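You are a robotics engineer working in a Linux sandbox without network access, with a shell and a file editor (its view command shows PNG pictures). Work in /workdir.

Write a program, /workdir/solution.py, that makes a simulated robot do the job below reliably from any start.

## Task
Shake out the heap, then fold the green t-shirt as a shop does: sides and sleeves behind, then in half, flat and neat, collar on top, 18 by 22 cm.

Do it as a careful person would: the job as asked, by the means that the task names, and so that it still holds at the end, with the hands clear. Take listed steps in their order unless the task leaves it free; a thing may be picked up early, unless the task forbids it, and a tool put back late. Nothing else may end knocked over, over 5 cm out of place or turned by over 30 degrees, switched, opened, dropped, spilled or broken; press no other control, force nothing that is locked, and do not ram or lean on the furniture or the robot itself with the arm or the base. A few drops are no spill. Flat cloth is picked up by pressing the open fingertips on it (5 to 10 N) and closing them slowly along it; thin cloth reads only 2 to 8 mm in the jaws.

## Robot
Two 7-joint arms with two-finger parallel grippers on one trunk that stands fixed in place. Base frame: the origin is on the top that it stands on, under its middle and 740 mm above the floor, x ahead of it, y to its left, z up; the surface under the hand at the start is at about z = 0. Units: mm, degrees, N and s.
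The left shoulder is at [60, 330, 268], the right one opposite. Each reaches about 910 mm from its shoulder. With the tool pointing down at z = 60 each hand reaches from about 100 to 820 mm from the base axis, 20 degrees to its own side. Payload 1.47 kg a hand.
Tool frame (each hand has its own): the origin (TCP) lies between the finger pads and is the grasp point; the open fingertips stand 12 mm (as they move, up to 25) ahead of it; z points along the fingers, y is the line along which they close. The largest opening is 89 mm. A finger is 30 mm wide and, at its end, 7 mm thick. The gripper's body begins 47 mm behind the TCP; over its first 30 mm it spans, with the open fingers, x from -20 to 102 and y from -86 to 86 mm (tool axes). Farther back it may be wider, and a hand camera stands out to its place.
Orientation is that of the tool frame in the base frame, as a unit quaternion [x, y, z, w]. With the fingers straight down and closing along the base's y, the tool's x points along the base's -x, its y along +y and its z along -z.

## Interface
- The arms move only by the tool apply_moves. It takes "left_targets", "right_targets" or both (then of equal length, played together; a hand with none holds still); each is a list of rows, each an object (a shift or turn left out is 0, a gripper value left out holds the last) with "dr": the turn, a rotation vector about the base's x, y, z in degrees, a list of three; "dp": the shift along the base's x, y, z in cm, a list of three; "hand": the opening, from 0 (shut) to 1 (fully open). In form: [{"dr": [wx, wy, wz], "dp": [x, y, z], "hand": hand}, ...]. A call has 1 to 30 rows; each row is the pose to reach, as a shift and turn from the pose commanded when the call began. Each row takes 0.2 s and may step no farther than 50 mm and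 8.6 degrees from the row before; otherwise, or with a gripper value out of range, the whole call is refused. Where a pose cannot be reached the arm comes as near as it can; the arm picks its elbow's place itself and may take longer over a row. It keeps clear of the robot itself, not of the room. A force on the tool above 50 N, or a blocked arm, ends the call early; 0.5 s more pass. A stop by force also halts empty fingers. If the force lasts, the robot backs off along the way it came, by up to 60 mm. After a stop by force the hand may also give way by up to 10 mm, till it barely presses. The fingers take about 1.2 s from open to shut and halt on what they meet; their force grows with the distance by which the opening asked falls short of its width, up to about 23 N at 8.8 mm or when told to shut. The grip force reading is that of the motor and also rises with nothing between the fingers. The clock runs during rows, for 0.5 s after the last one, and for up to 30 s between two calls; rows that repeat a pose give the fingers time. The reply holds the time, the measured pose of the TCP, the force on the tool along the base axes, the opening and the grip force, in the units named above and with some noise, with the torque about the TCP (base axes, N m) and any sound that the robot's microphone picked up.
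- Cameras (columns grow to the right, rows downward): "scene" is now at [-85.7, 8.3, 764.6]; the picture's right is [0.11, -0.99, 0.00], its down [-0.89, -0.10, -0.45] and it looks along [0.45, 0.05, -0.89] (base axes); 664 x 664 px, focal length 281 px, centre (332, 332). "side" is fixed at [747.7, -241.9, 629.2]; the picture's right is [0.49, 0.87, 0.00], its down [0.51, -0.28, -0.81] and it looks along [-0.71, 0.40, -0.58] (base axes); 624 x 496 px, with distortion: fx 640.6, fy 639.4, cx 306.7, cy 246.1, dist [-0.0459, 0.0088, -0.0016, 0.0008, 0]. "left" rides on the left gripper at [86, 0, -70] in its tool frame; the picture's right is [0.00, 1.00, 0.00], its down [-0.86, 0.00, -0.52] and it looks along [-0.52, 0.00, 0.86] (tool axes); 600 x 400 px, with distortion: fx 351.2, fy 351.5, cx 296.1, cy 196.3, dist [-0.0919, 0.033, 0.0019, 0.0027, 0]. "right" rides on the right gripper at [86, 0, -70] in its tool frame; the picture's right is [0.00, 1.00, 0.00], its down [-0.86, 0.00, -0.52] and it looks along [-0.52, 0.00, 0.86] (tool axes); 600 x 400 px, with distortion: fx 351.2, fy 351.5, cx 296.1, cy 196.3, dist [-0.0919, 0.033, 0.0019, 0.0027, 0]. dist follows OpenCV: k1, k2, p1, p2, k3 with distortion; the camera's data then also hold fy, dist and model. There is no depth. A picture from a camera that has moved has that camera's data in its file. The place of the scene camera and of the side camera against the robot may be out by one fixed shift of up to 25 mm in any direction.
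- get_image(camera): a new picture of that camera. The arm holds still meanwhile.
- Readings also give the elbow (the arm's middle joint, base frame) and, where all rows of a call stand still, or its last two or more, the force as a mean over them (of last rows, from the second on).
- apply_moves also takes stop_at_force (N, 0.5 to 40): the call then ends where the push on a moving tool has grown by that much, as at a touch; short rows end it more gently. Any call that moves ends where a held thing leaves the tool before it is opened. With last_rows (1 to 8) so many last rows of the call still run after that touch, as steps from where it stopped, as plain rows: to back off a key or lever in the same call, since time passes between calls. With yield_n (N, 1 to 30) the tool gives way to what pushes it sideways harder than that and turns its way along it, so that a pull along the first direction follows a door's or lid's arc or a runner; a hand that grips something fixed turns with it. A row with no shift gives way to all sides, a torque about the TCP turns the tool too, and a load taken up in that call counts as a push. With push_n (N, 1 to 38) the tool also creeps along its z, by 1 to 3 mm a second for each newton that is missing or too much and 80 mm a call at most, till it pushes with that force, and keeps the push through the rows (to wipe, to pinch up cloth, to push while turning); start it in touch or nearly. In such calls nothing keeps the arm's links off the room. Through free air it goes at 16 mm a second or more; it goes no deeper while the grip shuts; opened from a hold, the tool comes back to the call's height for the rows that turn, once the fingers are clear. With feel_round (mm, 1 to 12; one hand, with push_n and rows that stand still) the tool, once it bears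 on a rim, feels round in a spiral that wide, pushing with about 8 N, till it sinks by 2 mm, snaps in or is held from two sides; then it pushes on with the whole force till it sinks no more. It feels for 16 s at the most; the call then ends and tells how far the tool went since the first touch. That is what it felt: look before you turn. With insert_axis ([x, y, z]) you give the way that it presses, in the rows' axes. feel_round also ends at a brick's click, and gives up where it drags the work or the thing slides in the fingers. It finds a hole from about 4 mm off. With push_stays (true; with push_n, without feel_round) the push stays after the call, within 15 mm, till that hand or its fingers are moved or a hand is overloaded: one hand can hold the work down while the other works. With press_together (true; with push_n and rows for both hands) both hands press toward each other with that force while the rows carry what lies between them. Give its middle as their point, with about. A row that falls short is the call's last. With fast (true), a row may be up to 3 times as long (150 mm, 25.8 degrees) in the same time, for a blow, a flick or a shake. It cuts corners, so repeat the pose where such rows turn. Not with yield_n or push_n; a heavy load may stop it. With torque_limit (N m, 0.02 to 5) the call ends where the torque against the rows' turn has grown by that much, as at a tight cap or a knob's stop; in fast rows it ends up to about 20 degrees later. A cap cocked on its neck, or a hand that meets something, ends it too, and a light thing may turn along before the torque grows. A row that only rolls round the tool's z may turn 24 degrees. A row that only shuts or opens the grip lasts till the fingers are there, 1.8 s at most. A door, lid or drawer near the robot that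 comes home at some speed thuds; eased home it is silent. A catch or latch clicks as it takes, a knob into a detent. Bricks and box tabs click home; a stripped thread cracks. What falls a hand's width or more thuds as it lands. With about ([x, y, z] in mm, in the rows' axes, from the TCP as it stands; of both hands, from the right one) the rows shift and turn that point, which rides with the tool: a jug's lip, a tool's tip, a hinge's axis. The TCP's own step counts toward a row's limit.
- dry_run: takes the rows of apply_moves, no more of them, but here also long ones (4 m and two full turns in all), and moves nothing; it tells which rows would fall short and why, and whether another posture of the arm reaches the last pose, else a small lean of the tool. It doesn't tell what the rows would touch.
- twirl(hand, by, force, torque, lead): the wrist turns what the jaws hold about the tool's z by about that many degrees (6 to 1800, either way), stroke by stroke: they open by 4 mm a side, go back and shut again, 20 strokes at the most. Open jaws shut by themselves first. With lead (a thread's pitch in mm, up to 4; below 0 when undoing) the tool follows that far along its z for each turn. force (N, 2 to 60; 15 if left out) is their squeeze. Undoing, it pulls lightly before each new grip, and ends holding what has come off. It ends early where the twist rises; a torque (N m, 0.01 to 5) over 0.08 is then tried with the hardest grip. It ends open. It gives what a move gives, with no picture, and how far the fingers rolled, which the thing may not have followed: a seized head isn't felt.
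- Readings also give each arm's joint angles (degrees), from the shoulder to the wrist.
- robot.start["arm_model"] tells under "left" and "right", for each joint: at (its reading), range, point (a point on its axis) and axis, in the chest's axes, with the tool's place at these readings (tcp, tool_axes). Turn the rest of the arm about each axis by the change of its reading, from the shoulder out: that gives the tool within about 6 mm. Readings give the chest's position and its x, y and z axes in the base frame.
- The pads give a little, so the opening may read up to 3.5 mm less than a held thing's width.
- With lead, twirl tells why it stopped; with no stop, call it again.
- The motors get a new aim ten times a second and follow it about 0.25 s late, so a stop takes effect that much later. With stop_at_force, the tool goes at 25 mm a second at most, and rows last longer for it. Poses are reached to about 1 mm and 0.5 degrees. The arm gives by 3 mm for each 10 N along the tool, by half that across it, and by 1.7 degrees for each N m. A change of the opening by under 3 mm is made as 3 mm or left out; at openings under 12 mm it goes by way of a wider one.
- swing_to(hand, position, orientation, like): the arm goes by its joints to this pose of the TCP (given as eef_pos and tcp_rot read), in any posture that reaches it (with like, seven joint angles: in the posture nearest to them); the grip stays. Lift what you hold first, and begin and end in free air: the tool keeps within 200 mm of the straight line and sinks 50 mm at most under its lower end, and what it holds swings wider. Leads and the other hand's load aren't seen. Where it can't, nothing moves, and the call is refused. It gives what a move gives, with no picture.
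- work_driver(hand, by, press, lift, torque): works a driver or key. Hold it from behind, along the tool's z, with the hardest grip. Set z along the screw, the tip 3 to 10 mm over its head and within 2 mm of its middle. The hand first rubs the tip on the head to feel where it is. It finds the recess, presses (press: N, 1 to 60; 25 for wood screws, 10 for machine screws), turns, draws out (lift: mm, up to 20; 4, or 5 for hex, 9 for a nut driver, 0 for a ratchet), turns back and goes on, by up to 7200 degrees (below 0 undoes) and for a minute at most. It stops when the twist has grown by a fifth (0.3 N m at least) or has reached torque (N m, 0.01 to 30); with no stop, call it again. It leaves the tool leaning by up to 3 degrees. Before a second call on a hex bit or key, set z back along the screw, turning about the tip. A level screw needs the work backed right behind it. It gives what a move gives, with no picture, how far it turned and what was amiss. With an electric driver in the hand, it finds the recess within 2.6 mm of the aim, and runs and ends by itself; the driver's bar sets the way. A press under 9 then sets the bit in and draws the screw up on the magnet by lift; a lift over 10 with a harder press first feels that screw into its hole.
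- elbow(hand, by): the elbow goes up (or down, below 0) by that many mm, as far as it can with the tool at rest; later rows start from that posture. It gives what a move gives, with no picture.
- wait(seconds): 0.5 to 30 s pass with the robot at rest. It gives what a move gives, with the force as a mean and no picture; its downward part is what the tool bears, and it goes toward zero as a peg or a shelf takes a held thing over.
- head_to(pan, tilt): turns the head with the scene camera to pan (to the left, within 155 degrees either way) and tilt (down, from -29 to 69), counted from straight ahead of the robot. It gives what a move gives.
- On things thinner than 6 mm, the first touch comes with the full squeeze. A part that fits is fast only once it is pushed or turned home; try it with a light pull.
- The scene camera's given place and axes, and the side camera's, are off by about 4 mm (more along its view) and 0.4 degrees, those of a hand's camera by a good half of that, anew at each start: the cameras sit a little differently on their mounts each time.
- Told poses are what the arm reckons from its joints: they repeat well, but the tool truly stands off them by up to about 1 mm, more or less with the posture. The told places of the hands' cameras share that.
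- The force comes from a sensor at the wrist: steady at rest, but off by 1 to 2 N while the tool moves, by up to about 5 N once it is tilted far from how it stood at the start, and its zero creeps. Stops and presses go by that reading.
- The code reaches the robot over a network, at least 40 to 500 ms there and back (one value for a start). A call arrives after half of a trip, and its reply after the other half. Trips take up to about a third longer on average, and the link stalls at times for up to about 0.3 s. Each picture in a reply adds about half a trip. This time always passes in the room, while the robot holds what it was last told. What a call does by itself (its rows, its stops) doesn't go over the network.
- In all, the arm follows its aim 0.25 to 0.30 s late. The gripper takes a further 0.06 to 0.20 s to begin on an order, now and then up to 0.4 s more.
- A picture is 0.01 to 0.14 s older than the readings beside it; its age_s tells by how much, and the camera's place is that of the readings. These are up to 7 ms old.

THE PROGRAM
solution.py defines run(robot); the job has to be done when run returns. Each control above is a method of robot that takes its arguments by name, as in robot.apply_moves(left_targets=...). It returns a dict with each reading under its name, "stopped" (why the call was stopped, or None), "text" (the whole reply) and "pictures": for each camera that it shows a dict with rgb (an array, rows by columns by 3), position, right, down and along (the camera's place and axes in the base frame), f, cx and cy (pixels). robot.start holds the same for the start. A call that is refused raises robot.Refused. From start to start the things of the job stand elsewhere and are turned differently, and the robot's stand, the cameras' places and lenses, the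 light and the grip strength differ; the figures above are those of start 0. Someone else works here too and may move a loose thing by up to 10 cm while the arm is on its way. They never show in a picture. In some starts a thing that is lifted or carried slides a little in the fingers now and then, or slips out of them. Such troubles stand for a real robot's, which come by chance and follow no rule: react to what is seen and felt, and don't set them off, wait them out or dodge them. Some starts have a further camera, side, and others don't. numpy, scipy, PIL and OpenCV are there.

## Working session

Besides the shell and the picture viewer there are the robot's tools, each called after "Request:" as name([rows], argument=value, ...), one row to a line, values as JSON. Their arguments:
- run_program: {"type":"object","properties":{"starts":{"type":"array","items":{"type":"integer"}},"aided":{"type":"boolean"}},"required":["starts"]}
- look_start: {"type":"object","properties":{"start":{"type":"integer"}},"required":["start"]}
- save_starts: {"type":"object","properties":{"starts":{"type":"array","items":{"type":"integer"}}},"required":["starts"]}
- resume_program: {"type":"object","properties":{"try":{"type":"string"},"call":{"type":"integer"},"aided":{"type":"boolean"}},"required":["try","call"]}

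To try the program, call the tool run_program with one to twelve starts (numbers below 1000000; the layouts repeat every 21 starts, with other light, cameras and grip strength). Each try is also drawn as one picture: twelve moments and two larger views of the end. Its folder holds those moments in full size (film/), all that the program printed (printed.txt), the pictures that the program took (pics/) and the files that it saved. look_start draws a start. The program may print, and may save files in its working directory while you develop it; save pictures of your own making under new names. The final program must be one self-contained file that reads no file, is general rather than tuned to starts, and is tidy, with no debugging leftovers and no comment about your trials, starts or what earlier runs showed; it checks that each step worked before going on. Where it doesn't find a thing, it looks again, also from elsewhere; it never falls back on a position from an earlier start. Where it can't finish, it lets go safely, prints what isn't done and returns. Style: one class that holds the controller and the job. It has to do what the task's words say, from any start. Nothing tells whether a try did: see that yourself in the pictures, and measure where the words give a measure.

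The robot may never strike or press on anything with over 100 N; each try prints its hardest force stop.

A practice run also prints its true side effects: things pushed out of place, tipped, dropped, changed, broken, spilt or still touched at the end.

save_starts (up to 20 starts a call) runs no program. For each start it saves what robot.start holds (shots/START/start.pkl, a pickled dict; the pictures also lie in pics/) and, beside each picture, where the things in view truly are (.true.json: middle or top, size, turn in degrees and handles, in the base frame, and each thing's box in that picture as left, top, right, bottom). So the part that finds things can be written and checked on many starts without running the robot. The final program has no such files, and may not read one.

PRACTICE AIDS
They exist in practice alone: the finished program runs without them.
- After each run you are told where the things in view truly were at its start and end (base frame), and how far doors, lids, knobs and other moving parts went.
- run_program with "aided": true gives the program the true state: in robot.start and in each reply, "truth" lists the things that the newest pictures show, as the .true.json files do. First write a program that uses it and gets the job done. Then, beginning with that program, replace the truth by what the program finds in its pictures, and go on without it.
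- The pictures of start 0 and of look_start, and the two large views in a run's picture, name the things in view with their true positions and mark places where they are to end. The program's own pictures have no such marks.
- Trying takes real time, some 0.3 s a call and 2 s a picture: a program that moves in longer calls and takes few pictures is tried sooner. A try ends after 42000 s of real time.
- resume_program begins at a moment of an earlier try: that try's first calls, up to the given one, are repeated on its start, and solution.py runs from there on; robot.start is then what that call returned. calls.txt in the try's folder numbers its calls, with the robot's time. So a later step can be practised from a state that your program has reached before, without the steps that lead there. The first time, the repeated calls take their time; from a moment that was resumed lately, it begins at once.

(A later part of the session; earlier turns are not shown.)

```bash
cd /workdir && sed -n 1,420p solution.py
```

```text
"""Shakes out a heaped t-shirt, lays it on its front and folds it as a shop does.

A hand's pose is [x, y, z, yaw, lean_x, lean_y, gap]: the place of the shut fingertips (mm), the way the hand
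camera stands out (degrees from the base's x; the fingers close across it), how far the wrist leans toward x and y
(degrees) and the opening (mm). A step maps hands to poses. The shirt's own axes are across (from its middle line)
and up (from its hem).
"""
import contextlib

import cv2
import numpy as np
from scipy import ndimage, optimize, stats
from scipy.spatial.transform import Rotation

HANDS = ("left", "right")
SIDE = {"left": 1.0, "right": -1.0}
OTHER = {"left": "right", "right": "left"}
TIP = 24.5
FULL_GAP = 89.0
BITE, SPARE = 20.0, 6.0
CELL = 2.0
WIDTH, LENGTH = 180.0, 220.0
PATIENCE_S = 900.0
HALF_OUTLINE = np.array([(0, 0), (158, 0), (160, 250), (197, 243), (243, 332), (140, 386), (55, 424), (0, 415)], float)
HALF_BODY = HALF_OUTLINE[1, 0]
HALF_SPAN, SHIRT_LENGTH = HALF_OUTLINE.max(axis=0)
MAST = np.array([(0, 0, 40, 58), (20, 0, 90, 45), (-80, 0, 780, 60)]
                + [(-15 - 65 * f, 0, 100 + 680 * f, 25) for f in np.linspace(0, 1, 16)], float)


class Trouble(Exception):
    """A step did not work."""


def unit(v):
    return np.asarray(v, float) / max(np.linalg.norm(v), 1e-9)


def heading(v):
    return np.degrees(np.arctan2(v[1], v[0]))


def toward(degrees):
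    return np.array([np.cos(np.radians(degrees)), np.sin(np.radians(degrees))])


def pose(xy, z, yaw=0.0, lean=(0.0, 0.0), gap=0.0):
    return np.array([xy[0], xy[1], z, yaw, lean[0], lean[1], gap], float)


def changed(old, **parts):
    new = old.copy()
    for name, value in parts.items():
        new[{"x": 0, "y": 1, "xy": slice(0, 2), "z": 2, "yaw": 3, "lean": slice(4, 6), "gap": 6}[name]] = value
    return new


def tool_frame(p):
    turn = Rotation.from_rotvec([-p[5], p[4], 0.0], degrees=True) * Rotation.from_euler("zx", [-p[3], 180.0], degrees=True)
    return p[:3] - TIP * turn.as_matrix()[:, 2], turn


def disc(radius):
    return cv2.getStructuringElement(cv2.MORPH_ELLIPSE, (2 * radius + 1, 2 * radius + 1))


def trace(corners, spacing):
    """Evenly spaced points round a polygon."""
    ring = np.vstack([corners, corners[:1]])
    way = np.r_[0.0, np.cumsum(np.linalg.norm(np.diff(ring, axis=0), axis=1))]
    at = np.arange(0.0, way[-1], spacing)
    return np.c_[np.interp(at, way, ring[:, 0]), np.interp(at, way, ring[:, 1])]


class ShirtFolder:
    def __init__(self, robot):
        self.robot = robot
        self.state = robot.start
        chest = np.array(self.state["chest position"], float)
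        self.arm = {}
        for hand in HANDS:
            m = self.state["arm_model"][hand]
            self.arm[hand] = dict(at=np.array(m["at"]), range=np.array(m["range"]), points=np.array(m["point"]) + chest,
                                  axes=np.array([unit(a) for a in m["axis"]]), tcp=np.array(m["tcp"]) + chest,
                                  frame=np.array(m["tool_axes"]).T)
        self.aim = {hand: self.measured(hand) for hand in HANDS}
        self.X, self.Y = np.meshgrid(np.arange(-100.0, 620.0, CELL), np.arange(-480.0, 480.0, CELL), indexing="ij")
        self.table_end = None
        self.cloth = self.print = self.seen = None
        self.cast = {}
        self.tried = []
        self.pinching = set()

    # ------------------------------------------------------------ readings

    def joints(self, hand):
        return np.array(self.state[hand + "_joint angles"], float)

    def force(self, hand):
        return np.array(self.state[hand + "_contact_force"], float)

    def holds(self, hand, thickness=0.9):
        return hand in self.pinching and self.state[hand + "_gripper_width"] > thickness

    def measured(self, hand):
        tcp = np.array(self.state[hand + "_eef_pos"], float)
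        turn = Rotation.from_quat(self.state[hand + "_tcp_rot"])
        along = turn.as_matrix()[:, 2]
        lean = -unit(along[:2]) * np.degrees(np.arctan2(np.linalg.norm(along[:2]), -along[2]))
        yaw = heading((Rotation.from_rotvec([lean[1], -lean[0], 0.0], degrees=True) * turn).as_matrix()[:, 0])
        rough = heading(tcp - self.arm[hand]["points"][0]) + SIDE[hand] * self.joints(hand)[6]
        yaw += 360.0 * np.round((rough - yaw) / 360.0)
        return np.r_[tcp + TIP * along, yaw, lean, self.state[hand + "_gripper_width"]]

    # ------------------------------------------------------------ arm model

    def forward(self, hand, q):
        """Tool place, tool axes, joint points and joint axes for each posture in q."""
        arm, n = self.arm[hand], len(q)
        turns = Rotation.from_rotvec((np.radians(q - arm["at"])[:, :, None] * arm["axes"]).reshape(-1, 3))
        turns = turns.as_matrix().reshape(n, 7, 3, 3)
        R, t = np.tile(np.eye(3), (n, 1, 1)), np.zeros((n, 3))
        points, axes = np.empty((n, 7, 3)), np.empty((n, 7, 3))
        for k, (point, axis) in enumerate(zip(arm["points"], arm["axes"])):
            points[:, k], axes[:, k] = R @ point + t, R @ axis
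            R = R @ turns[:, k]
            t = points[:, k] - R @ point
        return R @ arm["tcp"] + t, R @ arm["frame"], points, axes

    def solve(self, hand, q, goal, swivel=None):
        """Least joint motion from each posture in q to the goal, and the miss; swivel also moves the elbow."""
        place, turn = tool_frame(goal)
        limits = self.arm[hand]["range"]
        for k in range(9):
            tcp, R, points, axes = self.forward(hand, q)
            miss = np.c_[(place - tcp) / 1000.0, Rotation.from_matrix(turn.as_matrix() @ R.transpose(0, 2, 1)).as_rotvec()]
            if k == 8 or (k and np.abs(miss).max() < 1e-3):
                return q, np.linalg.norm(miss, axis=1) * 1000.0
            Jt = np.concatenate([np.cross(axes, tcp[:, None] - points) / 1000.0, axes], axis=2)
            J = Jt.transpose(0, 2, 1)
            step = np.degrees((Jt @ np.linalg.solve(J @ Jt + 1e-5 * np.eye(6), miss[:, :, None]))[:, :, 0])
            step *= np.minimum(1.0, 15.0 / (np.abs(step).max(axis=1, keepdims=True) + 1e-9))
            if k == 0 and swivel is not None:
                free = np.linalg.svd(J)[2][:, -1]
                moved = (np.cross(axes[:, :3], points[:, 3:4] - points[:, :3]) * free[:, :3, None]).sum(axis=1)
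                outward = np.cross(points[:, 4] - points[:, 1], points[:, 3] - points[:, 1])
                step += free * (np.sign((moved * outward).sum(axis=1)) * swivel)[:, None]
            q = np.clip(q + step, limits[:, 0], limits[:, 1])

    def room(self, hand, q):
        """How far the elbow keeps inside its own space over the table, and the joints inside their ranges."""
        _, _, points, axes = self.forward(hand, q)
        elbow, axis = points[:, 3], axes[:, 3]
        bulk = 105.0 * np.abs(axis) + 48.0 * np.sqrt(np.maximum(1.0 - axis ** 2, 0.0))
        aside, limits = SIDE[hand] * elbow[:, 1], self.arm[hand]["range"]
        return np.minimum.reduce([465.0 - aside - bulk[:, 1], elbow[:, 0] - bulk[:, 0] + 185.0, 0.25 * (aside - 140.0),
                                  80.0 * (0.55 - np.abs(axis[:, 2])), 5.0 * np.minimum(q - limits[:, 0], limits[:, 1] - q).min(axis=1)])

    def body(self, hand, q):
        """Balls (x, y, z, radius) that cover the arm in each posture; the first six are its column."""
        tcp, R, p, a = self.forward(hand, q)
        x, y, z = R.transpose(2, 0, 1)
        forearm = a[:, 4] * np.sign((a[:, 4] * (p[:, 4] - p[:, 3])).sum(axis=1))[:, None]
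        links = [(p[:, 1] * [1, 1, 0], p[:, 1], 58), (p[:, 1], p[:, 3], 52), (p[:, 3] - 55 * a[:, 3], p[:, 3] + 55 * a[:, 3], 50),
                 (p[:, 4] - 340 * forearm, p[:, 4], 46), (p[:, 4], tcp - 247 * z, 48), (tcp - 247 * z, tcp - 85 * z, 42),
                 (tcp - 70 * z, tcp - 70 * z + 82 * x, 25), (tcp - 45 * z - 48 * y, tcp - 45 * z + 48 * y, 22),
                 (tcp - 45 * z, tcp + 5 * z, 22)]
        return np.stack([np.c_[start + (end - start) * f, np.full(len(q), radius)]
                         for start, end, radius in links for f in np.linspace(0, 1, 6)], axis=1)

    @staticmethod
    def clearance(first, second):
        a, b = first[..., :3], second[..., :3]
        square = (a * a).sum(axis=-1)[..., :, None] + (b * b).sum(axis=-1)[..., None, :] - 2.0 * a @ b.swapaxes(-1, -2)
        return (np.sqrt(np.maximum(square, 0.0)) - first[..., :, None, 3] - second[..., None, :, 3]).min(axis=(-1, -2))

    def follow(self, hand, q, poses):
        """Leads each posture in q through the poses; gives its balls and its margin at every one."""
        track, misses = [q], [np.zeros(len(q))]
        for last, goal in zip(poses[:-1], poses[1:]):
            q, miss = (q, misses[-1]) if (last == goal)[:6].all() else self.solve(hand, q, goal)
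            track.append(q)
            misses.append(miss)
        q = np.vstack(track)
        balls = self.body(hand, q)
        moving = balls[:, 6:]
        margin = np.minimum.reduce([
            40.0 - 3.0 * np.concatenate(misses), self.room(hand, q) + 15.0, self.clearance(moving, MAST) - 3.0,
            self.clearance(balls[:, 30:], balls[0, :6]) - 3.0,
            (np.minimum(625.0 - moving[..., 0], 485.0 - np.abs(moving[..., 1])) - moving[..., 3]).min(axis=1)])
        return balls.reshape(len(track), -1, *balls.shape[1:]), margin.reshape(len(track), -1)

    def rows(self, steps, speed, turn):
        """For each hand its poses from now on, at most speed mm and turn degrees apart."""
        rows = {hand: [self.aim[hand]] for hand in HANDS}
        for step in steps:
            change = {hand: p - rows[hand][-1] for hand, p in step.items()}
            n = max(int(np.ceil(max((np.linalg.norm(d[:3]) + 0.45 * np.linalg.norm(d[4:6])) / speed,
                                    np.linalg.norm(d[3:6]) / turn, 1e-6))) for d in change.values())
            for hand, poses in rows.items():
                poses += [step[hand] - change[hand] * (n - k) / n if hand in step else poses[-1] for k in range(1, n + 1)]
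        return rows

    def shortfall(self, steps):
        """By how much the steps would take an arm too near the other, the mast or the bounds of its space."""
        rows = self.rows(steps, 35.0, 15.0)
        (left, left_margin), (right, right_margin) = (self.follow(hand, self.joints(hand)[None], rows[hand]) for hand in HANDS)
        margins = np.hstack([left_margin, right_margin, self.clearance(left, right) - 8.0])
        return (np.minimum(0.0, margins[0] - 3.0) - margins.min(axis=0)).max()

    # ------------------------------------------------------------ motion

    def call(self, name, **arguments):
        try:
            self.state = getattr(self.robot, name)(**arguments)
        except self.robot.Refused as refusal:
            raise Trouble("a move was refused: %s" % refusal)
        return self.state

    def swing(self, hand, goal, q):
        """Swings the arm to the goal in the posture nearest to q; tells whether there was a way."""
        place, turn = tool_frame(goal)
        try:
            stopped = self.call("swing_to", hand=hand, position=place.tolist(), orientation=turn.as_quat().tolist(), like=q.tolist())["stopped"]
        except Trouble:
            return False
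        self.aim[hand] = np.r_[(self.measured(hand) if stopped else goal)[:6], self.aim[hand][6]]
        if stopped:
            raise Trouble(stopped)
        return True

    def prepare(self, steps):
        """Swivels the elbows first if the coming steps would leave them too little room."""
        rows = self.rows(steps, 35.0, 15.0)
        now = {hand: self.follow(hand, self.joints(hand)[None], rows[hand]) for hand in HANDS}
        for hand in sorted(HANDS, key=lambda h: now[h][1].min()):
            other = now[OTHER[hand]][0]
            if min(now[hand][1].min(), self.clearance(now[hand][0], other).min() - 2.0) >= 16.0:
                continue
            chain, fits = [np.tile(self.joints(hand), (2, 1))], [np.ones(2, bool)]
            for _ in range(12):
                pair, miss = self.solve(hand, chain[-1], self.aim[hand], swivel=np.array([7.0, -7.0]))
                chain.append(pair)
                fits.append(fits[-1] & (miss < 3.0))
            options = np.vstack(chain)
            balls, margin = self.follow(hand, options, rows[hand])
            margin = np.minimum(margin, self.clearance(balls, other) - 8.0)
            fits = np.concatenate(fits) & (np.minimum.accumulate(margin[0].reshape(-1, 2)).ravel() >= min(margin[0, 0] - 3.0, 0.0))
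            margin = np.where(fits, margin.min(axis=0), -np.inf)
            best = np.argmax(np.minimum(margin, 40.0) - 0.08 * np.abs(options - options[0]).max(axis=1))
            if margin[best] > max(margin[0] + 5.0, -40.0):
                stride = 8 if self.aim[hand][2] < 80.0 or self.holds(hand) else 14
                for q in options[best:1:-stride][::-1]:
                    if not self.swing(hand, self.aim[hand], q):
                        break
                now[hand] = self.follow(hand, self.joints(hand)[None], rows[hand])

    def move(self, steps, speed=45.0, rest=0, **options):
        """Plays the steps at speed mm a row, with rest still rows at the end."""
        if self.shortfall(steps) > 0.0:
            self.prepare(steps)
            if self.shortfall(steps) > 0.0:
                raise Trouble("the arms have too little room for a move")
        fast = speed > 49.0
        rows = self.rows(steps, speed, 18.0 if fast else 8.0)
        rows = {hand: poses[1:] + poses[-1:] * rest for hand, poses in rows.items() if any(hand in step for step in steps)}
        if fast:
            options["fast"] = True
        while len(next(iter(rows.values()))):
            count = min([30] + [k for hand in rows for k, p in enumerate(rows[hand]) if np.abs(p - self.aim[hand])[3:6].sum() > 170.0])
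            for hand in rows:
                place0, turn0 = tool_frame(self.aim[hand])
                frames = [(tool_frame(p), p[6]) for p in rows[hand][:count]]
                options[hand + "_targets"] = [{"dp": ((place - place0) / 10.0).tolist(), "hand": float(np.clip(gap / FULL_GAP, 0, 1)),
                                               "dr": (turn * turn0.inv()).as_rotvec(degrees=True).tolist()} for (place, turn), gap in frames]
            stopped = self.call("apply_moves", **options)["stopped"]
            for hand in rows:
                self.aim[hand], rows[hand] = rows[hand][:count][-1].copy(), rows[hand][count:]
            if stopped:
                for hand in HANDS:
                    self.aim[hand][:6] = self.measured(hand)[:6]
                if "stop_at_force" in options and "left the tool" not in stopped:
                    return
                raise Trouble(stopped)

    def eased(self, hand, p):
        """The pose, leaning away from the arm's own column as far as the elbow needs."""
        out = p[:2] - self.arm[hand]["points"][0, :2]
        need = np.interp(p[2], (0, 40, 100, 200, 300, 400, 480), (228, 255, 300, 340, 345, 310, 250))
        way = unit(unit(out) + (1.0, 0.0))
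        lean = p[4:6].copy()
        while np.linalg.norm(out + 4.5 * lean) < need and np.linalg.norm(lean) < 38.0:
            lean += 0.5 * way
        return changed(p, lean=lean)

    def route(self, steps, start=None):
        """The steps cut into short ones, each leaning as the elbows need."""
        last, route = dict(start or self.aim), []
        for step in steps:
            n = max(int(np.ceil(max(np.linalg.norm((p - last[hand])[:3]) / 80.0, 1e-6))) for hand, p in step.items())
            route += [{hand: self.eased(hand, p + (last[hand] - p) * (n - k) / n) for hand, p in step.items()} for k in range(1, n + 1)]
            last.update(step)
        return route

    def travel(self, steps, speed=95.0, then=(), rest=0):
        route = self.route(steps)
        self.prepare(route + list(then))
        self.move(route, speed, rest)

    @staticmethod
    def look_pose(hand):
        return pose((430.0, 170.0 * SIDE[hand]), 430.0)

    def get_ready(self):
        """Swings both arms over the table with their elbows tucked in; one that is in the other's way goes first."""
        waiting = sorted(HANDS, key=lambda hand: SIDE[hand] * self.aim[hand][1])
        tucked = np.array([[0.0, -10.0, 20.0, 90.0, 3.0, 100.0, 20.0]])
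        for _ in HANDS:
            waiting = [hand for hand in waiting
                       if not self.swing(hand, self.look_pose(hand), self.solve(hand, tucked, self.look_pose(hand))[0][0])]

    def withdraw(self, hands):
        """Takes empty hands up to where they look down on the table, together or else one after the other."""
        ways = {}
        for hand in hands:
            p, home = self.aim[hand], self.look_pose(hand)
            if np.abs(p - home)[:6].max() > 1.0 or p[6]:
                ways[hand] = changed(p + 0.3 * (home - p), x=max(p[0], 0.6 * p[0] + 0.4 * home[0]), z=max(p[2], 170.0), gap=p[6]), home
        if ways:
            orders = [[{hand: way[k] for hand, way in ways.items()} for k in (0, 1)]]
            orders += [[{hand: p} for hand in order for p in ways[hand]] for order in (list(ways), list(ways)[::-1])]
            self.travel(min(orders, key=lambda steps: max(self.shortfall(self.route(steps)), 0.0)))

    # ------------------------------------------------------------ gripping

    def grip_pose(self, hand, edge, inward, bite, like=None):
        """A pose on the table whose fingers take this bite of the cloth's edge, with a yaw near like."""
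        like = -40.0 * SIDE[hand] if like is None else like
        yaw = like + (heading(inward) - like) % 180.0 - 90.0
        xy = edge + (bite - SPARE) / 2.0 * inward
        out, tilt = xy - self.arm[hand]["points"][0, :2], toward(yaw)
        lean = np.clip((236.0 - np.linalg.norm(out)) / (4.5 * max(abs(tilt @ unit(out)), 0.1)), 0.0, 20.0)
        return pose(xy, 0.0, yaw, lean * tilt * np.sign(tilt @ out), bite + SPARE)

    def pinch(self, grips, edges=(), then=(), hover=40.0, high=None, tries=3):
        """Presses the open fingertips on the cloth and closes them along it; gives the poses in which they took it.

        Each hand in edges first looks where the edge lies that it faces from outside along the given way.
        A hand that gets less than two layers takes a wider bite.
        """
        taken = {hand: changed(p, z=p[2] + 1.2 + 0.26 * abs(p[4:6] @ toward(p[3]))) for hand, p in grips.items()}
        high = high or {hand: changed(p, z=hover + 110.0, x=max(p[0], 0.5 * p[0] + 170.0)) for hand, p in grips.items()}
        self.travel([high, {hand: changed(p, z=hover) for hand, p in grips.items()}], then=[taken] + list(then))
        self.prepare([taken] + list(then))
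        down = dict(taken)
        for attempt in range(tries):
            if attempt:
                for hand, p in down.items():
                    p[:2] += 4.0 * edges[hand] if hand in edges else 0.0
                    p[6] += 8.0
                opened = {hand: changed(self.aim[hand], gap=p[6]) for hand, p in down.items()}
                self.pinching -= set(down)
                self.move([opened, opened, {hand: changed(p, z=hover) for hand, p in down.items()}])
            for hand in [hand for hand in down if hand in edges]:
                down[hand][:2] += self.edge_error(hand, down[hand], edges[hand]) * edges[hand]
            free = {hand: self.force(hand)[2] for hand in down}
            self.move([{hand: changed(p, z=18.0) for hand, p in down.items()}, down], speed=22.0, rest=1)
            pressed = {hand: changed(p, z=p[2] - np.clip(0.35 * (7.5 - self.force(hand)[2] + free[hand]), -10.0, 3.0)) for hand, p in down.items()}
            self.move([pressed, {hand: changed(p, gap=0.0) for hand, p in pressed.items()}])
            self.pinching |= set(down)
            down = {hand: p for hand, p in down.items() if not self.holds(hand, 1.5)}
            if not down:
                break
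        self.confirm(grips)
        return taken

    def confirm(self, hands):
        for hand in hands:
            if not self.holds(hand):
                raise Trouble("the %s hand holds no cloth" % hand)

    def release(self, away, gap=40.0):
        """Opens the hands, strokes each along its shift, which lays the held edge flat, and lifts it."""
        opened = {hand: changed(self.aim[hand], gap=gap) for hand in away}
        self.pinching -= set(away)
        steps = [opened, opened]
        for share, rise in ((0.8, 0.0), (1.0, 40.0)):
            steps.append({hand: self.eased(hand, changed(p, xy=p[:2] + share * np.array(away[hand]), z=p[2] + rise)) for hand, p in opened.items()})
        self.move(steps, speed=30.0)

    def put_down(self, gather=False):
        """Lets go and takes both hands away; a shirt that hangs, or is to be gathered, is first trailed from one hand."""
        holding = [hand for hand in HANDS if self.holds(hand)]
        try:
            if any(gather or self.aim[hand][2] > 130.0 for hand in holding):
                keeper = max(holding, key=lambda hand: SIDE[hand] * self.aim[hand][1])
                self.release({OTHER[keeper]: (0.0, 0.0)})
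                self.withdraw([OTHER[keeper]])
                self.step_aside(OTHER[keeper])
                self.trail_from_one(keeper)
            self.release(dict.fromkeys(HANDS, (0.0, 0.0)))
            self.withdraw(HANDS)
        except Trouble:
            self.pinching.clear()
            rise = {hand: np.clip(150.0 - self.aim[hand][2], 0.0, 120.0) for hand in HANDS}
            self.call("apply_moves", **{hand + "_targets": [{"dp": [0.0, 0.0, k * rise[hand] / 30.0], "hand": 0.5} for k in (0, 0, 1, 2, 3)]
                                        for hand in HANDS})
            self.aim = {hand: self.measured(hand) for hand in HANDS}
            self.get_ready()

    # ------------------------------------------------------------ vision

    def picture(self, camera):
        return dict(self.robot.get_image(camera=camera)["pictures"][camera], name=camera)

    @staticmethod
    def project(picture, points):
        d = points - np.asarray(picture["position"])
        depth = d @ np.asarray(picture["along"])
        ahead = depth > 1.0
```

```bash
cd /workdir && sed -n 420,700p solution.py
```

```text
        ahead = depth > 1.0
        depth = np.where(ahead, depth, 1.0)
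        x, y = d @ np.asarray(picture["right"]) / depth, d @ np.asarray(picture["down"]) / depth
        if picture.get("dist") is not None:
            k1, k2, p1, p2, k3 = picture["dist"]
            r2 = x * x + y * y
            ahead &= r2 < 2.5
            s = 1 + r2 * (k1 + r2 * (k2 + r2 * k3))
            x, y = x * s + 2 * p1 * x * y + p2 * (r2 + 2 * x * x), y * s + p1 * (r2 + 2 * y * y) + 2 * p2 * x * y
        u, v = picture["f"] * x + picture["cx"], picture.get("fy", picture["f"]) * y + picture["cy"]
        return np.where(ahead, u, -9.0).astype(np.float32), np.where(ahead, v, -9.0).astype(np.float32)

    def tints(self, picture, points):
        """Green against red and against blue at the points, counted from the table's grey, and which points show."""
        light = np.log(cv2.GaussianBlur(picture["rgb"].astype(np.float32), (0, 0), 0.7) + 8.0)
        tint = np.dstack([light[..., 1] - light[..., 0], light[..., 1] - light[..., 2]])
        height, width = tint.shape[:2]

        def sample(places):
            u, v = self.project(picture, places)
            return cv2.remap(tint, u, v, cv2.INTER_LINEAR), (u > 1) & (v > 1) & (u < width - 2) & (v < height - 2)

        table, shown = sample(np.dstack(np.meshgrid(np.arange(100.0, 400.0, 8.0), np.arange(-380.0, 380.0, 8.0), [0.0])))
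        grey = shown & (np.abs(table).max(axis=2) < 0.14)
        if grey.sum() > 800:
            self.cast.setdefault(picture["name"], np.median(table[grey], axis=0))
        values, shown = sample(points)
        return values - self.cast.get(picture["name"], 0.0), shown

    @staticmethod
    def green(tint):
        a, b = tint[..., 0], tint[..., 1]
        return (0.83 * a + 0.56 * b > 0.17) & (b > 0.25 * a) & (a > 0.5 * b)

    @staticmethod
    def printed(tint, green):
        """Where the chest print lies: a pale patch with green dots."""
        greenness = np.ascontiguousarray(tint[..., 0])
        dots = cv2.morphologyEx(greenness, cv2.MORPH_TOPHAT, disc(4)) > 0.1
        dots &= (ndimage.uniform_filter(green.astype(float), 9) < 0.6) & (np.abs(ndimage.uniform_filter(tint[..., 1], 9) - 0.1) < 0.12)
        core = cv2.morphologyEx(cv2.morphologyEx(dots.astype(np.uint8), cv2.MORPH_CLOSE, disc(8)), cv2.MORPH_OPEN, disc(4))
        return (cv2.morphologyEx(core | green, cv2.MORPH_CLOSE, disc(14)) & cv2.dilate(core, disc(14)) & (core | ~green)) > 0

    @staticmethod
    def largest(mask):
        labels, n = ndimage.label(ndimage.binary_opening(mask))
        return labels == 1 + np.argmax(np.bincount(labels.ravel(), minlength=2)[1:])

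    def survey(self, hands=HANDS, height=3.0):
        """Looks down on the shirt with the cameras of these hands, if need be again from farther in and aside."""
        self.withdraw(hands)
        if not self.map_cloth(hands, height):
            self.travel([{hand: pose((370.0, 270.0 * SIDE[hand]), 450.0) for hand in hands}])
            if not self.map_cloth(hands, height):
                raise Trouble("the shirt is not in sight")
            self.withdraw(hands)

    def map_cloth(self, hands, height):
        """Maps the cloth, whose rim lies at about this height, and its print; tells whether there is any."""
        grid = np.dstack([self.X, self.Y, np.full_like(self.X, height)])
        cloth, self.seen = np.ones(self.X.shape, bool), np.zeros(self.X.shape, bool)
        bare, self.print = np.zeros(self.X.shape, bool), np.zeros(self.X.shape, bool)
        for hand in hands:
            picture = self.picture(hand)
            tint, shown = self.tints(picture, grid)
            place, turn = tool_frame(self.aim[hand])
            fingers = [(x, s * y, z) for x, y, z in ((18, 13, 28), (20, 40, -20), (20, 60, -45)) for s in (-1, 1)]
            hidden = np.zeros(picture["rgb"].shape[:2], np.uint8)
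            rim = np.c_[self.project(picture, place + turn.apply(fingers))]
            cv2.fillConvexPoly(hidden, cv2.convexHull(rim.astype(np.int32)), 1)
            shown &= cv2.remap(hidden, *self.project(picture, grid), cv2.INTER_NEAREST) == 0
            green = self.green(tint)
            printed = self.printed(tint, green) & shown
            cloth &= green | printed | ~shown
            self.print |= printed
            bare |= shown & (np.abs(tint).max(axis=2) < 0.2)
            self.seen |= shown
        cloth &= self.seen
        if self.table_end is None:
            beyond = ((bare | cloth)[:, np.abs(self.Y[0]) < 350.0].mean(axis=1) < 0.4) & (self.X[:, 0] > 300.0)
            self.table_end = self.X[np.argmax(beyond), 0] - 3.0
        self.seen &= self.X < self.table_end
        self.cloth = ndimage.binary_fill_holes(self.largest(ndimage.binary_closing(cloth & self.seen, iterations=2)))
        self.print &= self.cloth
        return self.cloth.sum() * CELL ** 2 > 4000.0

    def edge_error(self, hand, grip, inward):
        """How much farther in than expected the hovering hand sees the cloth's edge."""
        sideways = np.array([-inward[1], inward[0]])
        along, beside = np.meshgrid(np.arange(-24.0, 40.0), np.arange(-10.0, 11.0))
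        places = grip[:2] + (along[..., None] + SPARE - grip[6] / 2.0) * inward + beside[..., None] * sideways
        tint, shown = self.tints(self.picture(hand), np.dstack([places, np.full_like(along, 4.0)]))
        green = ndimage.binary_opening(self.green(tint) & shown, np.ones((1, 6)))
        error = np.median(np.where(green.any(axis=1), along[0, green.argmax(axis=1)], np.inf))
        if abs(error) > 22.0:
            raise Trouble("the shirt's edge is not where it was seen")
        return error

    def cloth_points(self):
        return np.c_[self.X[self.cloth], self.Y[self.cloth]]

    def rim(self):
        """The cloth's outline as a ring of points."""
        ring = max(cv2.findContours(self.cloth.astype(np.uint8), cv2.RETR_EXTERNAL, cv2.CHAIN_APPROX_NONE)[0], key=len)[:, 0]
        return trace(np.c_[self.X[ring[:, 1], 0], self.Y[0, ring[:, 0]]], 3.0)

    def tips(self, radius=30.0):
        """Corners of the outline: each one's place, its way into the cloth and the share of cloth round it."""
        ring, points = self.rim(), self.cloth_points()
        around = disc(int(radius / CELL)).astype(np.float32)
        share = cv2.filter2D((self.cloth | ~self.seen).astype(np.float32), -1, around / around.sum())
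        share[cv2.dilate(self.print.astype(np.uint8), disc(10)) > 0] = 1.0
        share = ndimage.map_coordinates(share, ((ring - (self.X[0, 0], self.Y[0, 0])) / CELL).T, order=1)
        found = np.flatnonzero((share == ndimage.minimum_filter1d(share, 21, mode="wrap")) & (share < 0.44))
        return [(ring[k], unit(points[np.linalg.norm(points - ring[k], axis=1) < 1.3 * radius].mean(axis=0) - ring[k]), share[k]) for k in found]

    def find_hem(self, slack=15.0):
        """The two hem corners and the way from the hem into the shirt, if they lie free and toward the robot."""
        ring, best = self.rim(), (np.inf, None)
        holders = [self.aim[hand][:2] for hand in HANDS if self.holds(hand)]
        tips = [tip for tip in self.tips() if tip[2] < 0.38 + slack / 150.0 and all(np.linalg.norm(tip[0] - xy) > 90.0 for xy in holders)]
        for k, (a, into_a, _) in enumerate(tips):
            for b, into_b, _ in tips[:k]:
                span, along = np.linalg.norm(b - a), unit(b - a)
                up = np.array([-along[1], along[0]])
                up *= np.sign(up @ (into_a + into_b))
                askew = abs(heading(up))
                if askew > 19.0 + slack / 5.0 or abs(span - 2.0 * HALF_BODY + 6.0) > 21.0 + slack:
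                    continue
                hem, sides = (np.linalg.norm(line[:, None] - ring[None], axis=2).min(axis=1) for line in (
                    np.linspace(a, b, 16), np.vstack([np.linspace(corner, corner + 60.0 * up, 6) for corner in (a, b)])))
                doubt = hem.mean() + sides.mean()
                if hem.max() < np.interp(askew, (6.0, 14.0), (26.0, 15.0)) + slack and sides.max() < 22.0 + slack and doubt < best[0]:
                    best = (doubt, (a, b, up))
        return best[1]

    def hanging(self):
        """The cloth between the hands as the head sees it: how deep it hangs, and the area of print."""
        x, _, z = (self.aim["left"] + self.aim["right"])[:3] / 2.0
        Z, Y = np.meshgrid(np.arange(z - 30.0, -30.0, -3.0), np.arange(-360.0, 360.0, 3.0), indexing="ij")
        tint, shown = self.tints(self.picture("scene"), np.dstack([np.full_like(Z, x), Y, Z]))
        green = self.green(tint) & shown & (Y > self.aim["right"][1] - 130.0) & (Y < self.aim["left"][1] + 130.0)
        cloth = ndimage.binary_fill_holes(self.largest(ndimage.binary_closing(green, iterations=3)))
        if cloth.sum() < 1000:
            raise Trouble("no shirt hangs from the hands")
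        return z - Z[cloth].min(), 9.0 * (cloth & ~green).sum()

    def locate(self, near):
        """Fits the shirt's outline to cloth that is folded in up to the near line; gives origin, axes and the body's misfit."""
        distance = CELL * (ndimage.distance_transform_edt(~self.cloth) - ndimage.distance_transform_edt(self.cloth))
        sure = ndimage.binary_erosion(self.seen, iterations=5)
        outline = trace(np.vstack([HALF_OUTLINE, HALF_OUTLINE[-2:0:-1] * (-1.0, 1.0)]), 8.0)
        outline = outline[(outline[:, 0] > (near + 20.0 if near > -HALF_BODY else near - 5.0)) & (outline[:, 0] < HALF_BODY + 5.0)]
        points = self.cloth_points()
        hem = np.percentile(points[:, 1], 99)
        side = points[np.argsort(np.abs(points[:, 1] - hem + 150.0))[:3000], 0].min()

        def axes(angle):
            return np.array([toward(angle), toward(angle - 90.0)])

        def sample(image, fit):
            cells = ((fit[:2] + outline @ axes(fit[2]) - (self.X[0, 0], self.Y[0, 0])) / CELL).T
            return ndimage.map_coordinates(image, cells, order=1, mode="nearest")

        fit = np.array([side - near, hem, 0.0])
        for scale in (25.0, 5.0):
            shown = sample(sure.astype(float), fit) > 0.5
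            fit = optimize.least_squares(lambda f: sample(distance, f) * shown, fit, loss="cauchy", f_scale=scale,
                                         x_scale=(1.0, 1.0, 0.3), max_nfev=25).x
        return fit[:2], axes(fit[2]), np.abs(sample(distance, fit))[shown].mean() if shown.sum() > 40 else np.inf

    def rectangle(self):
        """The rectangle round the cloth: its middle, its axes (across, up), its size and the share of it that is filled."""
        points = self.cloth_points()
        middle, _, angle = cv2.minAreaRect(points.astype(np.float32))
        axes = np.array([toward((angle + 45.0) % 90.0 - 45.0), toward((angle + 45.0) % 90.0 - 135.0)])
        size = np.ptp(points @ axes.T, axis=0)
        return np.array(middle), axes, size, len(points) * CELL ** 2 / np.prod(size + CELL)

    @staticmethod
    def extent(own, way, places):
        """How far points in the shirt's axes reach along one of these axes, either way, at places on the other."""
        beside = own[:, int(way[0] != 0)]
        return np.array([(own[np.abs(beside - place) < 2.5] @ way).max(initial=-999.0) for place in places])

    # ------------------------------------------------------------ shaking out

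    def shake(self, hands, drop):
        up = {hand: self.aim[hand] for hand in hands}
        down = {hand: changed(p, z=p[2] - drop) for hand, p in up.items()}
        self.move([down, down, up, up] * 2, speed=140.0, rest=3)
        self.confirm(hands)

    def pair(self, middle, z, span, turn=0.0, leans=((0, 0), (0, 0)), yaws=(-90.0, 90.0)):
        """A step with the hands span apart round a middle, their line turned from the base's y."""
        return {hand: pose(middle + SIDE[hand] * span / 2.0 * toward(90.0 + turn), z, yaw + turn, lean)
                for hand, lean, yaw in zip(HANDS, leans, yaws)}

    def pick_up(self):
        """Takes the heap by a tab that sticks out toward the cameras; gives the hand that holds it."""
        choices = []
        for tip, into, share in self.tips():
            doubt = 0.3 * max(into[0], 0.0) + sum(np.linalg.norm(tip - place) < 45.0 for place in self.tried)
            xy = tip + (6.0 + 20.0 * max(into[0], 0.0)) * into
            for hand in HANDS:
                reach = np.linalg.norm(xy - self.arm[hand]["points"][0, :2])
                if np.linalg.norm(xy) > 135.0 and 250.0 < reach < 700.0 and xy[0] < self.table_end - 20.0:
                    choices.append((share + doubt + reach / 5000.0, hand, tip, xy, into))
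        if not choices:
            raise Trouble("no edge of the shirt is in reach")
        _, hand, tip, xy, into = min(choices, key=lambda choice: choice[0])
        self.tried.append(tip)
        self.step_aside(OTHER[hand])
        self.pinch({hand: self.grip_pose(hand, xy, into, 32.0)}, hover=85.0, tries=1)
        self.tried.clear()
        return hand

    def step_aside(self, hand):
        self.travel([{hand: pose((450.0, 310.0 * SIDE[hand]), 330.0)}])

    def trail_from_one(self, hand):
        """Shakes the shirt from one hand and trails it over the table, its lowest corner last."""
        s, p = SIDE[hand], self.aim[hand]
        top = pose((330.0, -70.0 * s), 590.0, 0.0, (-5.0, 35.0 * s))
        self.travel([{hand: changed(p, z=max(p[2], 150.0), x=np.clip(p[0], 280.0, 380.0), y=0.5 * p[1], gap=0.0)}, {hand: top}], speed=80.0)
        self.shake([hand], 130.0)
        touch = pose((320.0, -170.0 * s), 480.0, 0.0, (-10.0, 35.0 * s))
        self.travel([{hand: touch}, {hand: pose((320.0, 230.0 * s), 80.0)}], speed=48.0)
        self.confirm([hand])

    def stretch(self):
        """Lifts the shirt with both hands, draws it taut and shakes it; gives the span."""
        span = np.clip(np.linalg.norm(self.aim["left"][:2] - self.aim["right"][:2]), 230.0, 420.0)
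        yaws = [np.clip(self.aim[hand][3], *sorted((0.0, -60.0 * SIDE[hand]))) for hand in HANDS]
        lifted = {hand: changed(self.aim[hand], z=max(self.aim[hand][2], 70.0)) for hand in HANDS}
        y = (lifted["left"][1] + lifted["right"][1]) / 2.0
        uncrossed = {hand: changed(p, y=y + SIDE[hand] * max(SIDE[hand] * (p[1] - y), 70.0), z=p[2] + 40.0) for hand, p in lifted.items()}
        middle = np.array([385.0, 0.0])
        self.travel([lifted, uncrossed, self.pair(middle, 490.0, max(0.85 * span, 230.0), yaws=yaws)], speed=80.0)
        self.confirm(HANDS)
        self.move([self.pair(middle, 490.0, 480.0, yaws=yaws)], speed=10.0, stop_at_force=2.5)
        span = self.aim["left"][1] - self.aim["right"][1] - 16.0
        self.move([self.pair(middle, 490.0, span, yaws=yaws)])
        self.shake(HANDS, 110.0)
        return span

    def trail_from_both(self, depth):
        """Trails the hanging shirt away from the robot, so that its lowest part lies flat near the robot."""
        end = self.table_end - 127.0
        over, touch = ({hand: changed(self.aim[hand], x=x, z=z) for hand in HANDS} for x, z in ((188.0, depth + 70.0), (213.0, depth - 10.0)))
        away = [{hand: changed(self.aim[hand], x=x, z=z, yaw=0.0, lean=(20.0, 12.0 * SIDE[hand])) for hand in HANDS}
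                for x, z in ((end, max(depth - 10.0 - 0.8 * (end - 213.0), 60.0)), (end + 32.0, 30.0))]
        self.travel([over], speed=60.0, then=self.route([touch] + away, over), rest=2)
        self.travel([touch] + away, speed=42.0)
        self.confirm(HANDS)

    def take_tail(self, hand, way):
        """Pinches the corner on this hand's side of the other hand that lies farthest along the given way."""
        holder = self.aim[OTHER[hand]][:2]
        tips = [tip for tip in self.tips() if np.linalg.norm(tip[0] - holder) > 170.0 and SIDE[hand] * (tip[0] - holder)[1] > 35.0]
        if not tips:
            raise Trouble("no corner of the shirt lies free")
        tip, into, _ = max(tips, key=lambda tip: tip[0] @ way - 150.0 * tip[2])
        self.pinch({hand: self.grip_pose(hand, tip + 3.0 * into, into, 32.0)}, hover=50.0, tries=2)

    def open_up(self):
        """Goes hand over hand to the lowest corner until the shirt hangs by its sleeves and the hem lies free.

        A narrow, deep hang is one by the hem; from there the sleeve at the side is taken instead of the neck.
        """
        hand = self.pick_up()
        self.trail_from_one(hand)
        self.survey([OTHER[hand]])
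        self.take_tail(OTHER[hand], np.array([0.0, -SIDE[hand]]))
        for _ in range(10):
            span = self.stretch()
            depth = min(self.hanging()[0], 430.0)
            self.trail_from_both(depth)
            self.release({hand: (10.0, 10.0 * SIDE[hand])})
            self.survey([hand])
            if self.find_hem(slack=12.0 if span > 395.0 else 0.0):
```

```bash
cd /workdir && sed -n 700,945p solution.py
```

```text
            if self.find_hem(slack=12.0 if span > 395.0 else 0.0):
                self.put_down()
                return
            self.take_tail(hand, np.array([-1.0, SIDE[hand] if span < 310.0 and depth > 360.0 else 0.0]))
            hand = OTHER[hand]
        raise Trouble("the hem has not come free")

    def take_hem(self):
        """Pinches both hem corners and lifts the shirt by them; gives the span."""
        a, b, up = self.find_hem()
        if a[1] < b[1]:
            a, b = b, a
        turn = (heading(a - b) + 90.0) % 360.0 - 180.0
        grips = {hand: self.grip_pose(hand, corner - 18.0 * SIDE[hand] * unit(a - b), up, BITE, turn - 90.0 * SIDE[hand])
                 for hand, corner in zip(HANDS, (a, b))}
        span = 2.0 * HALF_BODY - 34.0
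        middle = (a + b) / 2.0
        lift = [self.pair(middle + ((380.0, 0.0) - middle) * f, 60.0 + 430.0 * f, span, turn * (1.0 - f)) for f in np.linspace(0, 1, 5)]
        self.pinch(grips, dict.fromkeys(HANDS, up), self.route(lift, grips))
        self.travel(lift, speed=80.0)
        self.confirm(HANDS)
        self.move([self.pair((380.0, 0.0), 530.0, span)])
        self.shake(HANDS, 90.0)
        return span

    def lay_out(self):
        """Lifts the shirt by its hem and lays it across the table, front down, the hem to the left."""
        span = self.take_hem()
        self.travel([self.pair((380.0, 0.0), 470.0, span)], rest=1)
        turn = -90.0 if self.hanging()[1] > 3500.0 else 90.0
        if turn < 0.0:
            half, full, end = np.array([((0, 12), (25, 22)), ((0, 39), (25, 24)), ((0, 8), (4, 0))], float)
        else:
            half, full, end = np.array([((6, 0), (3, 0)), ((0, 28), (0, 0)), ((0, 0), (-14, 0))], float)

        def step(middle, z, share, leans, lag):
            yaws = [-90.0 * SIDE[hand] - (lag * turn if SIDE[hand] * turn < 0.0 else 0.0) for hand in HANDS]
            return self.pair(middle, z, span, turn * share, leans, yaws)

        x, y = min(self.table_end - 122.0, 385.0), 180.0
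        touch = max(x - 60.0, 305.0)
        swing = [step((380.0 + (touch - 373.0) * f * f, (y - 445.0) * f), 470.0 - 25.0 * f, f,
                      2.0 * f * half if f <= 0.5 else half + (full - half) * (2.0 * f - 1.0), 0.15 * f * f) for f in np.linspace(0, 1, 7)[1:]]
        down = [step((ahead, y - 25.0 - z), z, 1.0, end + share * (full - end), 0.05 + 0.1 * share)
                for ahead, z, share in ((touch, 400.0, 0.9), (x + 4.0, 190.0, 0.4), (x, 100.0, 0.2))]
        down += [{hand: self.eased(hand, p) for hand, p in step((x, y - short), z, 1.0, end, 0.05).items()} for short, z in ((25.0, 15.0), (0.0, 8.0))]
        self.prepare(swing + down)
        self.move(swing, speed=48.0, rest=1)
        self.move(down, speed=40.0)
        self.confirm(HANDS)
        self.release(dict.fromkeys(HANDS, (0.0, 30.0)), 22.0)
        self.travel([{hand: changed(self.aim[hand], x=np.clip(self.aim[hand][0], 215.0, 490.0), z=130.0, lean=(0, 0)) for hand in HANDS}])
        self.get_ready()

    # ------------------------------------------------------------ folding

    def lies_flat(self):
        origin, axes, misfit = self.locate(-HALF_BODY)
        sleeve = -((self.cloth_points() - origin) @ axes[0]).min() - HALF_BODY
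        return misfit < 7.5 and abs(axes[0, 1]) < 0.25 and sleeve > 25.0 and self.print.sum() * CELL ** 2 < 2000.0

    def near_fold(self):
        """The origin and axes of the shirt with one side folded in, where that fold lies and whether it is sound."""
        origin, axes, misfit = self.locate(-WIDTH / 2.0)
        points, ups = self.cloth_points(), np.arange(90.0, 321.0, 10.0)
        edges = -self.extent((points - origin) @ axes.T, (-1, 0), ups)
        slope, edge = stats.theilslopes(edges, ups - ups.mean())[:2]
        turned = np.array([unit((1.0, -slope)), unit((slope, 1.0))]) @ axes
        origin = origin + ups.mean() * (axes[1] - turned[1])
        beyond = edge - ((points - origin) @ turned[0]).min()
        return origin, turned, edge, misfit < 7.5 and abs(edge + WIDTH / 2.0) < 16.0 and abs(slope) < 0.08 and beyond < 22.0

    def lies_half_folded(self):
        return self.near_fold()[3]

    def lies_as_strip(self):
        _, _, size, fill = self.rectangle()
        return abs(size[0] - WIDTH) < 20.0 and abs(size[1] - SHIRT_LENGTH - 8.0) < 25.0 and fill > 0.83

    def packet_size(self):
        """The packet's width and length; the cameras look from beyond it, so its thick near side hides a strip of table."""
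        return self.rectangle()[2] - (10.0, 0.0)

    def lies_folded(self, slack=18.0):
        fill = self.rectangle()[3]
        return np.abs(self.packet_size() - (WIDTH, LENGTH)).max() < slack and fill > 1.0 - slack / 120.0 and self.print.sum() * CELL ** 2 > 8000.0

    def fold_side(self, side, origin, axes, line, middle_x):
        """Draws the shirt by one side until its middle lies at middle_x, then folds that side and its sleeve in at the line.

        A far sleeve that looks short lies in a pleat, which the draw takes out.
        """
        own = (self.cloth_points() - origin) @ axes.T
        hem = -np.median(self.extent(own, (0, -1), side * np.array([110.0, 125.0, 140.0])))
        corner = np.array([side * np.median(self.extent(own, (side, 0), hem + np.array([9.0, 17.0, 25.0]))), hem + 17.0])
        x = (origin + own @ axes)[:, 0]
        upper = own[(own[:, 1] > 0.55 * SHIRT_LENGTH) & (x > 85.0) & (x < self.table_end - 14.0)]
        tip = upper[np.argsort(upper @ (side, 0.5))[-6:]].mean(axis=0) + (side * 2.0, -6.0)
        pull = max(side * (middle_x - (origin + 330.0 * axes[1])[0]), 0.0) + (BITE + SPARE) / 2.0
        inward = -side * axes[0]
        grips = {hand: self.grip_pose(hand, origin + spot @ axes, inward, bite, -90.0 * SIDE[hand])
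                 for hand, spot, bite in (("left", corner, BITE), ("right", tip, BITE + 4.0))}
        leans = {(-1.0, "left"): ((8, -10), (16, -6), (22, 0), (20, 0)), (-1.0, "right"): ((30, -4), (32, 5), (28, 8), (20, 0)),
                 (1.0, "left"): ((0, 0), (0, 0), (-8, -4), (-12, -8)), (1.0, "right"): ((-16, 0), (-12, 0), (-8, 4), (-12, 8))}
        ends = {"left": 13.0, "right": 17.0 if side < 0.0 else 30.0}
        pleated = {"left": 0.0, "right": 0.0 if side < 0.0 else np.clip(HALF_SPAN - 11.0 - tip[0], 0.0, 35.0)}

        def turn_over(grips):
            steps = [{}, {}, {}, {}]
            for hand, p in grips.items():
                across, up = (p[:2] + p[6] / 2.0 * inward - origin) @ axes.T
                flap = side * (across - line) + pleated[hand]
                way = ((flap, 10.0), (0.45 * flap, 8.0 + 0.5 * flap), (-0.4 * flap, 12.0 + 0.6 * flap), (-flap - 17.0, ends[hand]))
                for step, (out, z), lean in zip(steps, way, leans[side, hand]):
                    step[hand] = pose(origin + (line + side * (pull + out), up) @ axes, z, p[3], lean)
            return steps

        edges = {hand: inward for hand, p in grips.items() if 102.0 < p[0] < self.table_end - 25.0}
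        steps = turn_over(self.pinch(grips, edges, turn_over(grips)))
        self.move(steps[:1], speed=25.0)
        self.move(steps[1:], speed=25.0)
        self.confirm(HANDS)
        self.release(dict.fromkeys(HANDS, 30.0 * inward), 28.0)

    def fold_near_side(self):
        origin, axes, _ = self.locate(-HALF_BODY)
        self.fold_side(-1.0, origin, axes, -WIDTH / 2.0, 300.0)

    def draw_in(self, origin, axes, edge, distance):
        """Draws the shirt toward the robot by its folded edge."""
        grips = {hand: self.grip_pose(hand, origin + (edge, up) @ axes, axes[0], BITE, -90.0 * SIDE[hand])
                 for hand, up in (("left", 45.0), ("right", 340.0))}
        distance = min(distance, min(p[0] for p in grips.values()) - 80.0)
        drawn = {hand: changed(p, xy=p[:2] - (distance, 0.0), z=9.0, lean=(10.0, -12.0 * SIDE[hand]), gap=0.0) for hand, p in grips.items()}
        self.pinch(grips, dict.fromkeys(HANDS, axes[0]), [drawn])
        self.move([drawn], speed=25.0)
        self.confirm(HANDS)
        self.release(dict.fromkeys(HANDS, (0.0, 0.0)), 30.0)

    def fold_far_side(self):
        origin, axes, edge, _ = self.near_fold()
        overhang = (origin + HALF_OUTLINE @ axes)[:, 0].max() + 16.0 - self.table_end
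        if overhang > 12.0:
            self.draw_in(origin, axes, edge, overhang)
            self.survey()
            origin, axes, edge, sound = self.near_fold()
            if not sound:
                raise Trouble("the first fold has come apart")
        self.fold_side(1.0, origin, axes, edge + WIDTH - 2.0, min(self.table_end - 108.0, 320.0))

    def fold_in_half(self):
        """Carries the collar end over onto the hem."""
        middle, axes, _, _ = self.rectangle()
        own = (self.cloth_points() - middle) @ axes.T
        chest, waist = (np.median(self.extent(own, (1, 0), ups) - self.extent(own, (-1, 0), ups)) / 2.0
                        for ups in (np.arange(90.0, 171.0, 20.0), np.arange(-190.0, -109.0, 20.0)))
        hem = -np.median(self.extent(own, (0, -1), waist + np.arange(-70.0, 71.0, 20.0)))
        leans = {"left": ((8, -5), (17, -5), (15, 5), (13, 25)), "right": ((4, -5), (12, 0), (5, 2), (-8, 12))}
        grips = {}
        for hand in HANDS:
            across = chest + 65.0 * SIDE[hand]
            shoulder = np.median(self.extent(own, (0, 1), across + np.array([-8.0, 0.0, 8.0])))
            grip = self.grip_pose(hand, middle + (across, shoulder) @ axes, -axes[1], BITE + 9.0, 0.0 if hand == "left" else 180.0)
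            grips[hand] = changed(grip, z=1.0, lean=leans[hand][0])

        def turn_over(grips):
            steps = [{}, {}, {}]
            for hand, p in grips.items():
                start = (p[:2] - p[6] / 2.0 * axes[1] - middle) @ axes.T
                end = np.array([start[0] + waist - chest, hem + own[:, 1].max() - start[1] - 18.0])
                for step, (share, z), lean in zip(steps, ((0.25, 146.0), (0.65, 159.0), (1.0, 22.0)), leans[hand][1:]):
                    step[hand] = pose(middle + (start + share * (end - start)) @ axes, z, p[3], lean)
            return steps

        self.travel([{"right": pose((400.0, -170.0), 260.0, 90.0, gap=grips["right"][6])},
                     {"right": changed(grips["right"], x=grips["right"][0] + 35.0, y=-170.0, z=100.0, lean=(8, 0))}])
        high = {"left": changed(grips["left"], x=grips["left"][0] + 70.0, y=-150.0, z=120.0, lean=(14, 0))}
        steps = turn_over(self.pinch(grips, dict.fromkeys(HANDS, -axes[1]), turn_over(grips), high=high))
        self.move(steps[:2], speed=30.0)
        self.move(steps[2:], speed=30.0)
        self.confirm(HANDS)
        self.release(dict.fromkeys(HANDS, -45.0 * axes[1]), 28.0)
        self.travel([{"left": pose((440.0, 220.0), 130.0, 0.0, (0, 10), 46.0), "right": pose((260.0, 0.0), 130.0, 150.0, gap=46.0)}])

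    def pat(self):
        """Pats the packet flat along its fold, across its middle and along its collar end."""
        middle, axes, size, _ = self.rectangle()
        steps, end = [], size[1] / 2.0 - 22.0
        for spot in ((56.0, end), (0.0, end), (-56.0, end), (-35.0, 10.0), (35.0, 10.0), (55.0, -end), (-55.0, -end)):
            over = pose(middle + spot @ axes, 70.0, gap=30.0)
            steps += [{"right": changed(over, z=z)} for z in (70.0, 35.0, 10.0, 10.0, 70.0)]
        self.travel([{"left": pose((450.0, 300.0), 470.0), "right": changed(steps[0]["right"], y=-80.0, z=180.0)}, steps[0]], then=steps[1:])
        self.travel(steps[1:], speed=45.0)

    # ------------------------------------------------------------ the job

    def work(self):
        """Goes through the stages and looks at the result of each.

        A stage that has changed nothing is tried once more; where the shirt has come to lie wrongly, all begins anew.
        """
        stages = (("shaking out", self.open_up, self.find_hem, 3.0),
                  ("laying flat", self.lay_out, self.lies_flat, 3.0),
                  ("folding the near side", self.fold_near_side, self.lies_half_folded, 3.0),
                  ("folding the far side", self.fold_far_side, self.lies_as_strip, 10.0),
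                  ("folding in half", self.fold_in_half, lambda: self.lies_folded(26.0), 12.0),
                  ("patting flat", self.pat, self.lies_folded, 12.0))
        self.get_ready()
        self.survey()
        done, repeated = 0, False
        while done < len(stages):
            name, act, worked, height = stages[done]
            try:
                act()
                self.survey(height=height)
            except Trouble as trouble:
                print("Trouble in %s: %s." % (name, trouble))
                self.put_down(gather=not done)
                self.get_ready()
                self.survey(height=height)
            if worked():
                done, repeated = done + 1, False
            elif done and not repeated and stages[done - 1][2]():
                repeated = True
            elif self.state["time_s"] < PATIENCE_S:
                print("%s did not work; beginning anew." % name.capitalize())
                done, repeated = 0, False
            else:
                raise Trouble("%s did not work, and there is no time to begin anew" % name)

    def run(self):
        try:
            self.work()
            print("The shirt is folded: %.0f by %.0f mm." % tuple(self.packet_size()))
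        except Trouble as trouble:
            print("The shirt is not folded: %s." % trouble)
            with contextlib.suppress(Trouble):
                self.put_down()


def run(robot):
    ShirtFolder(robot).run()
```

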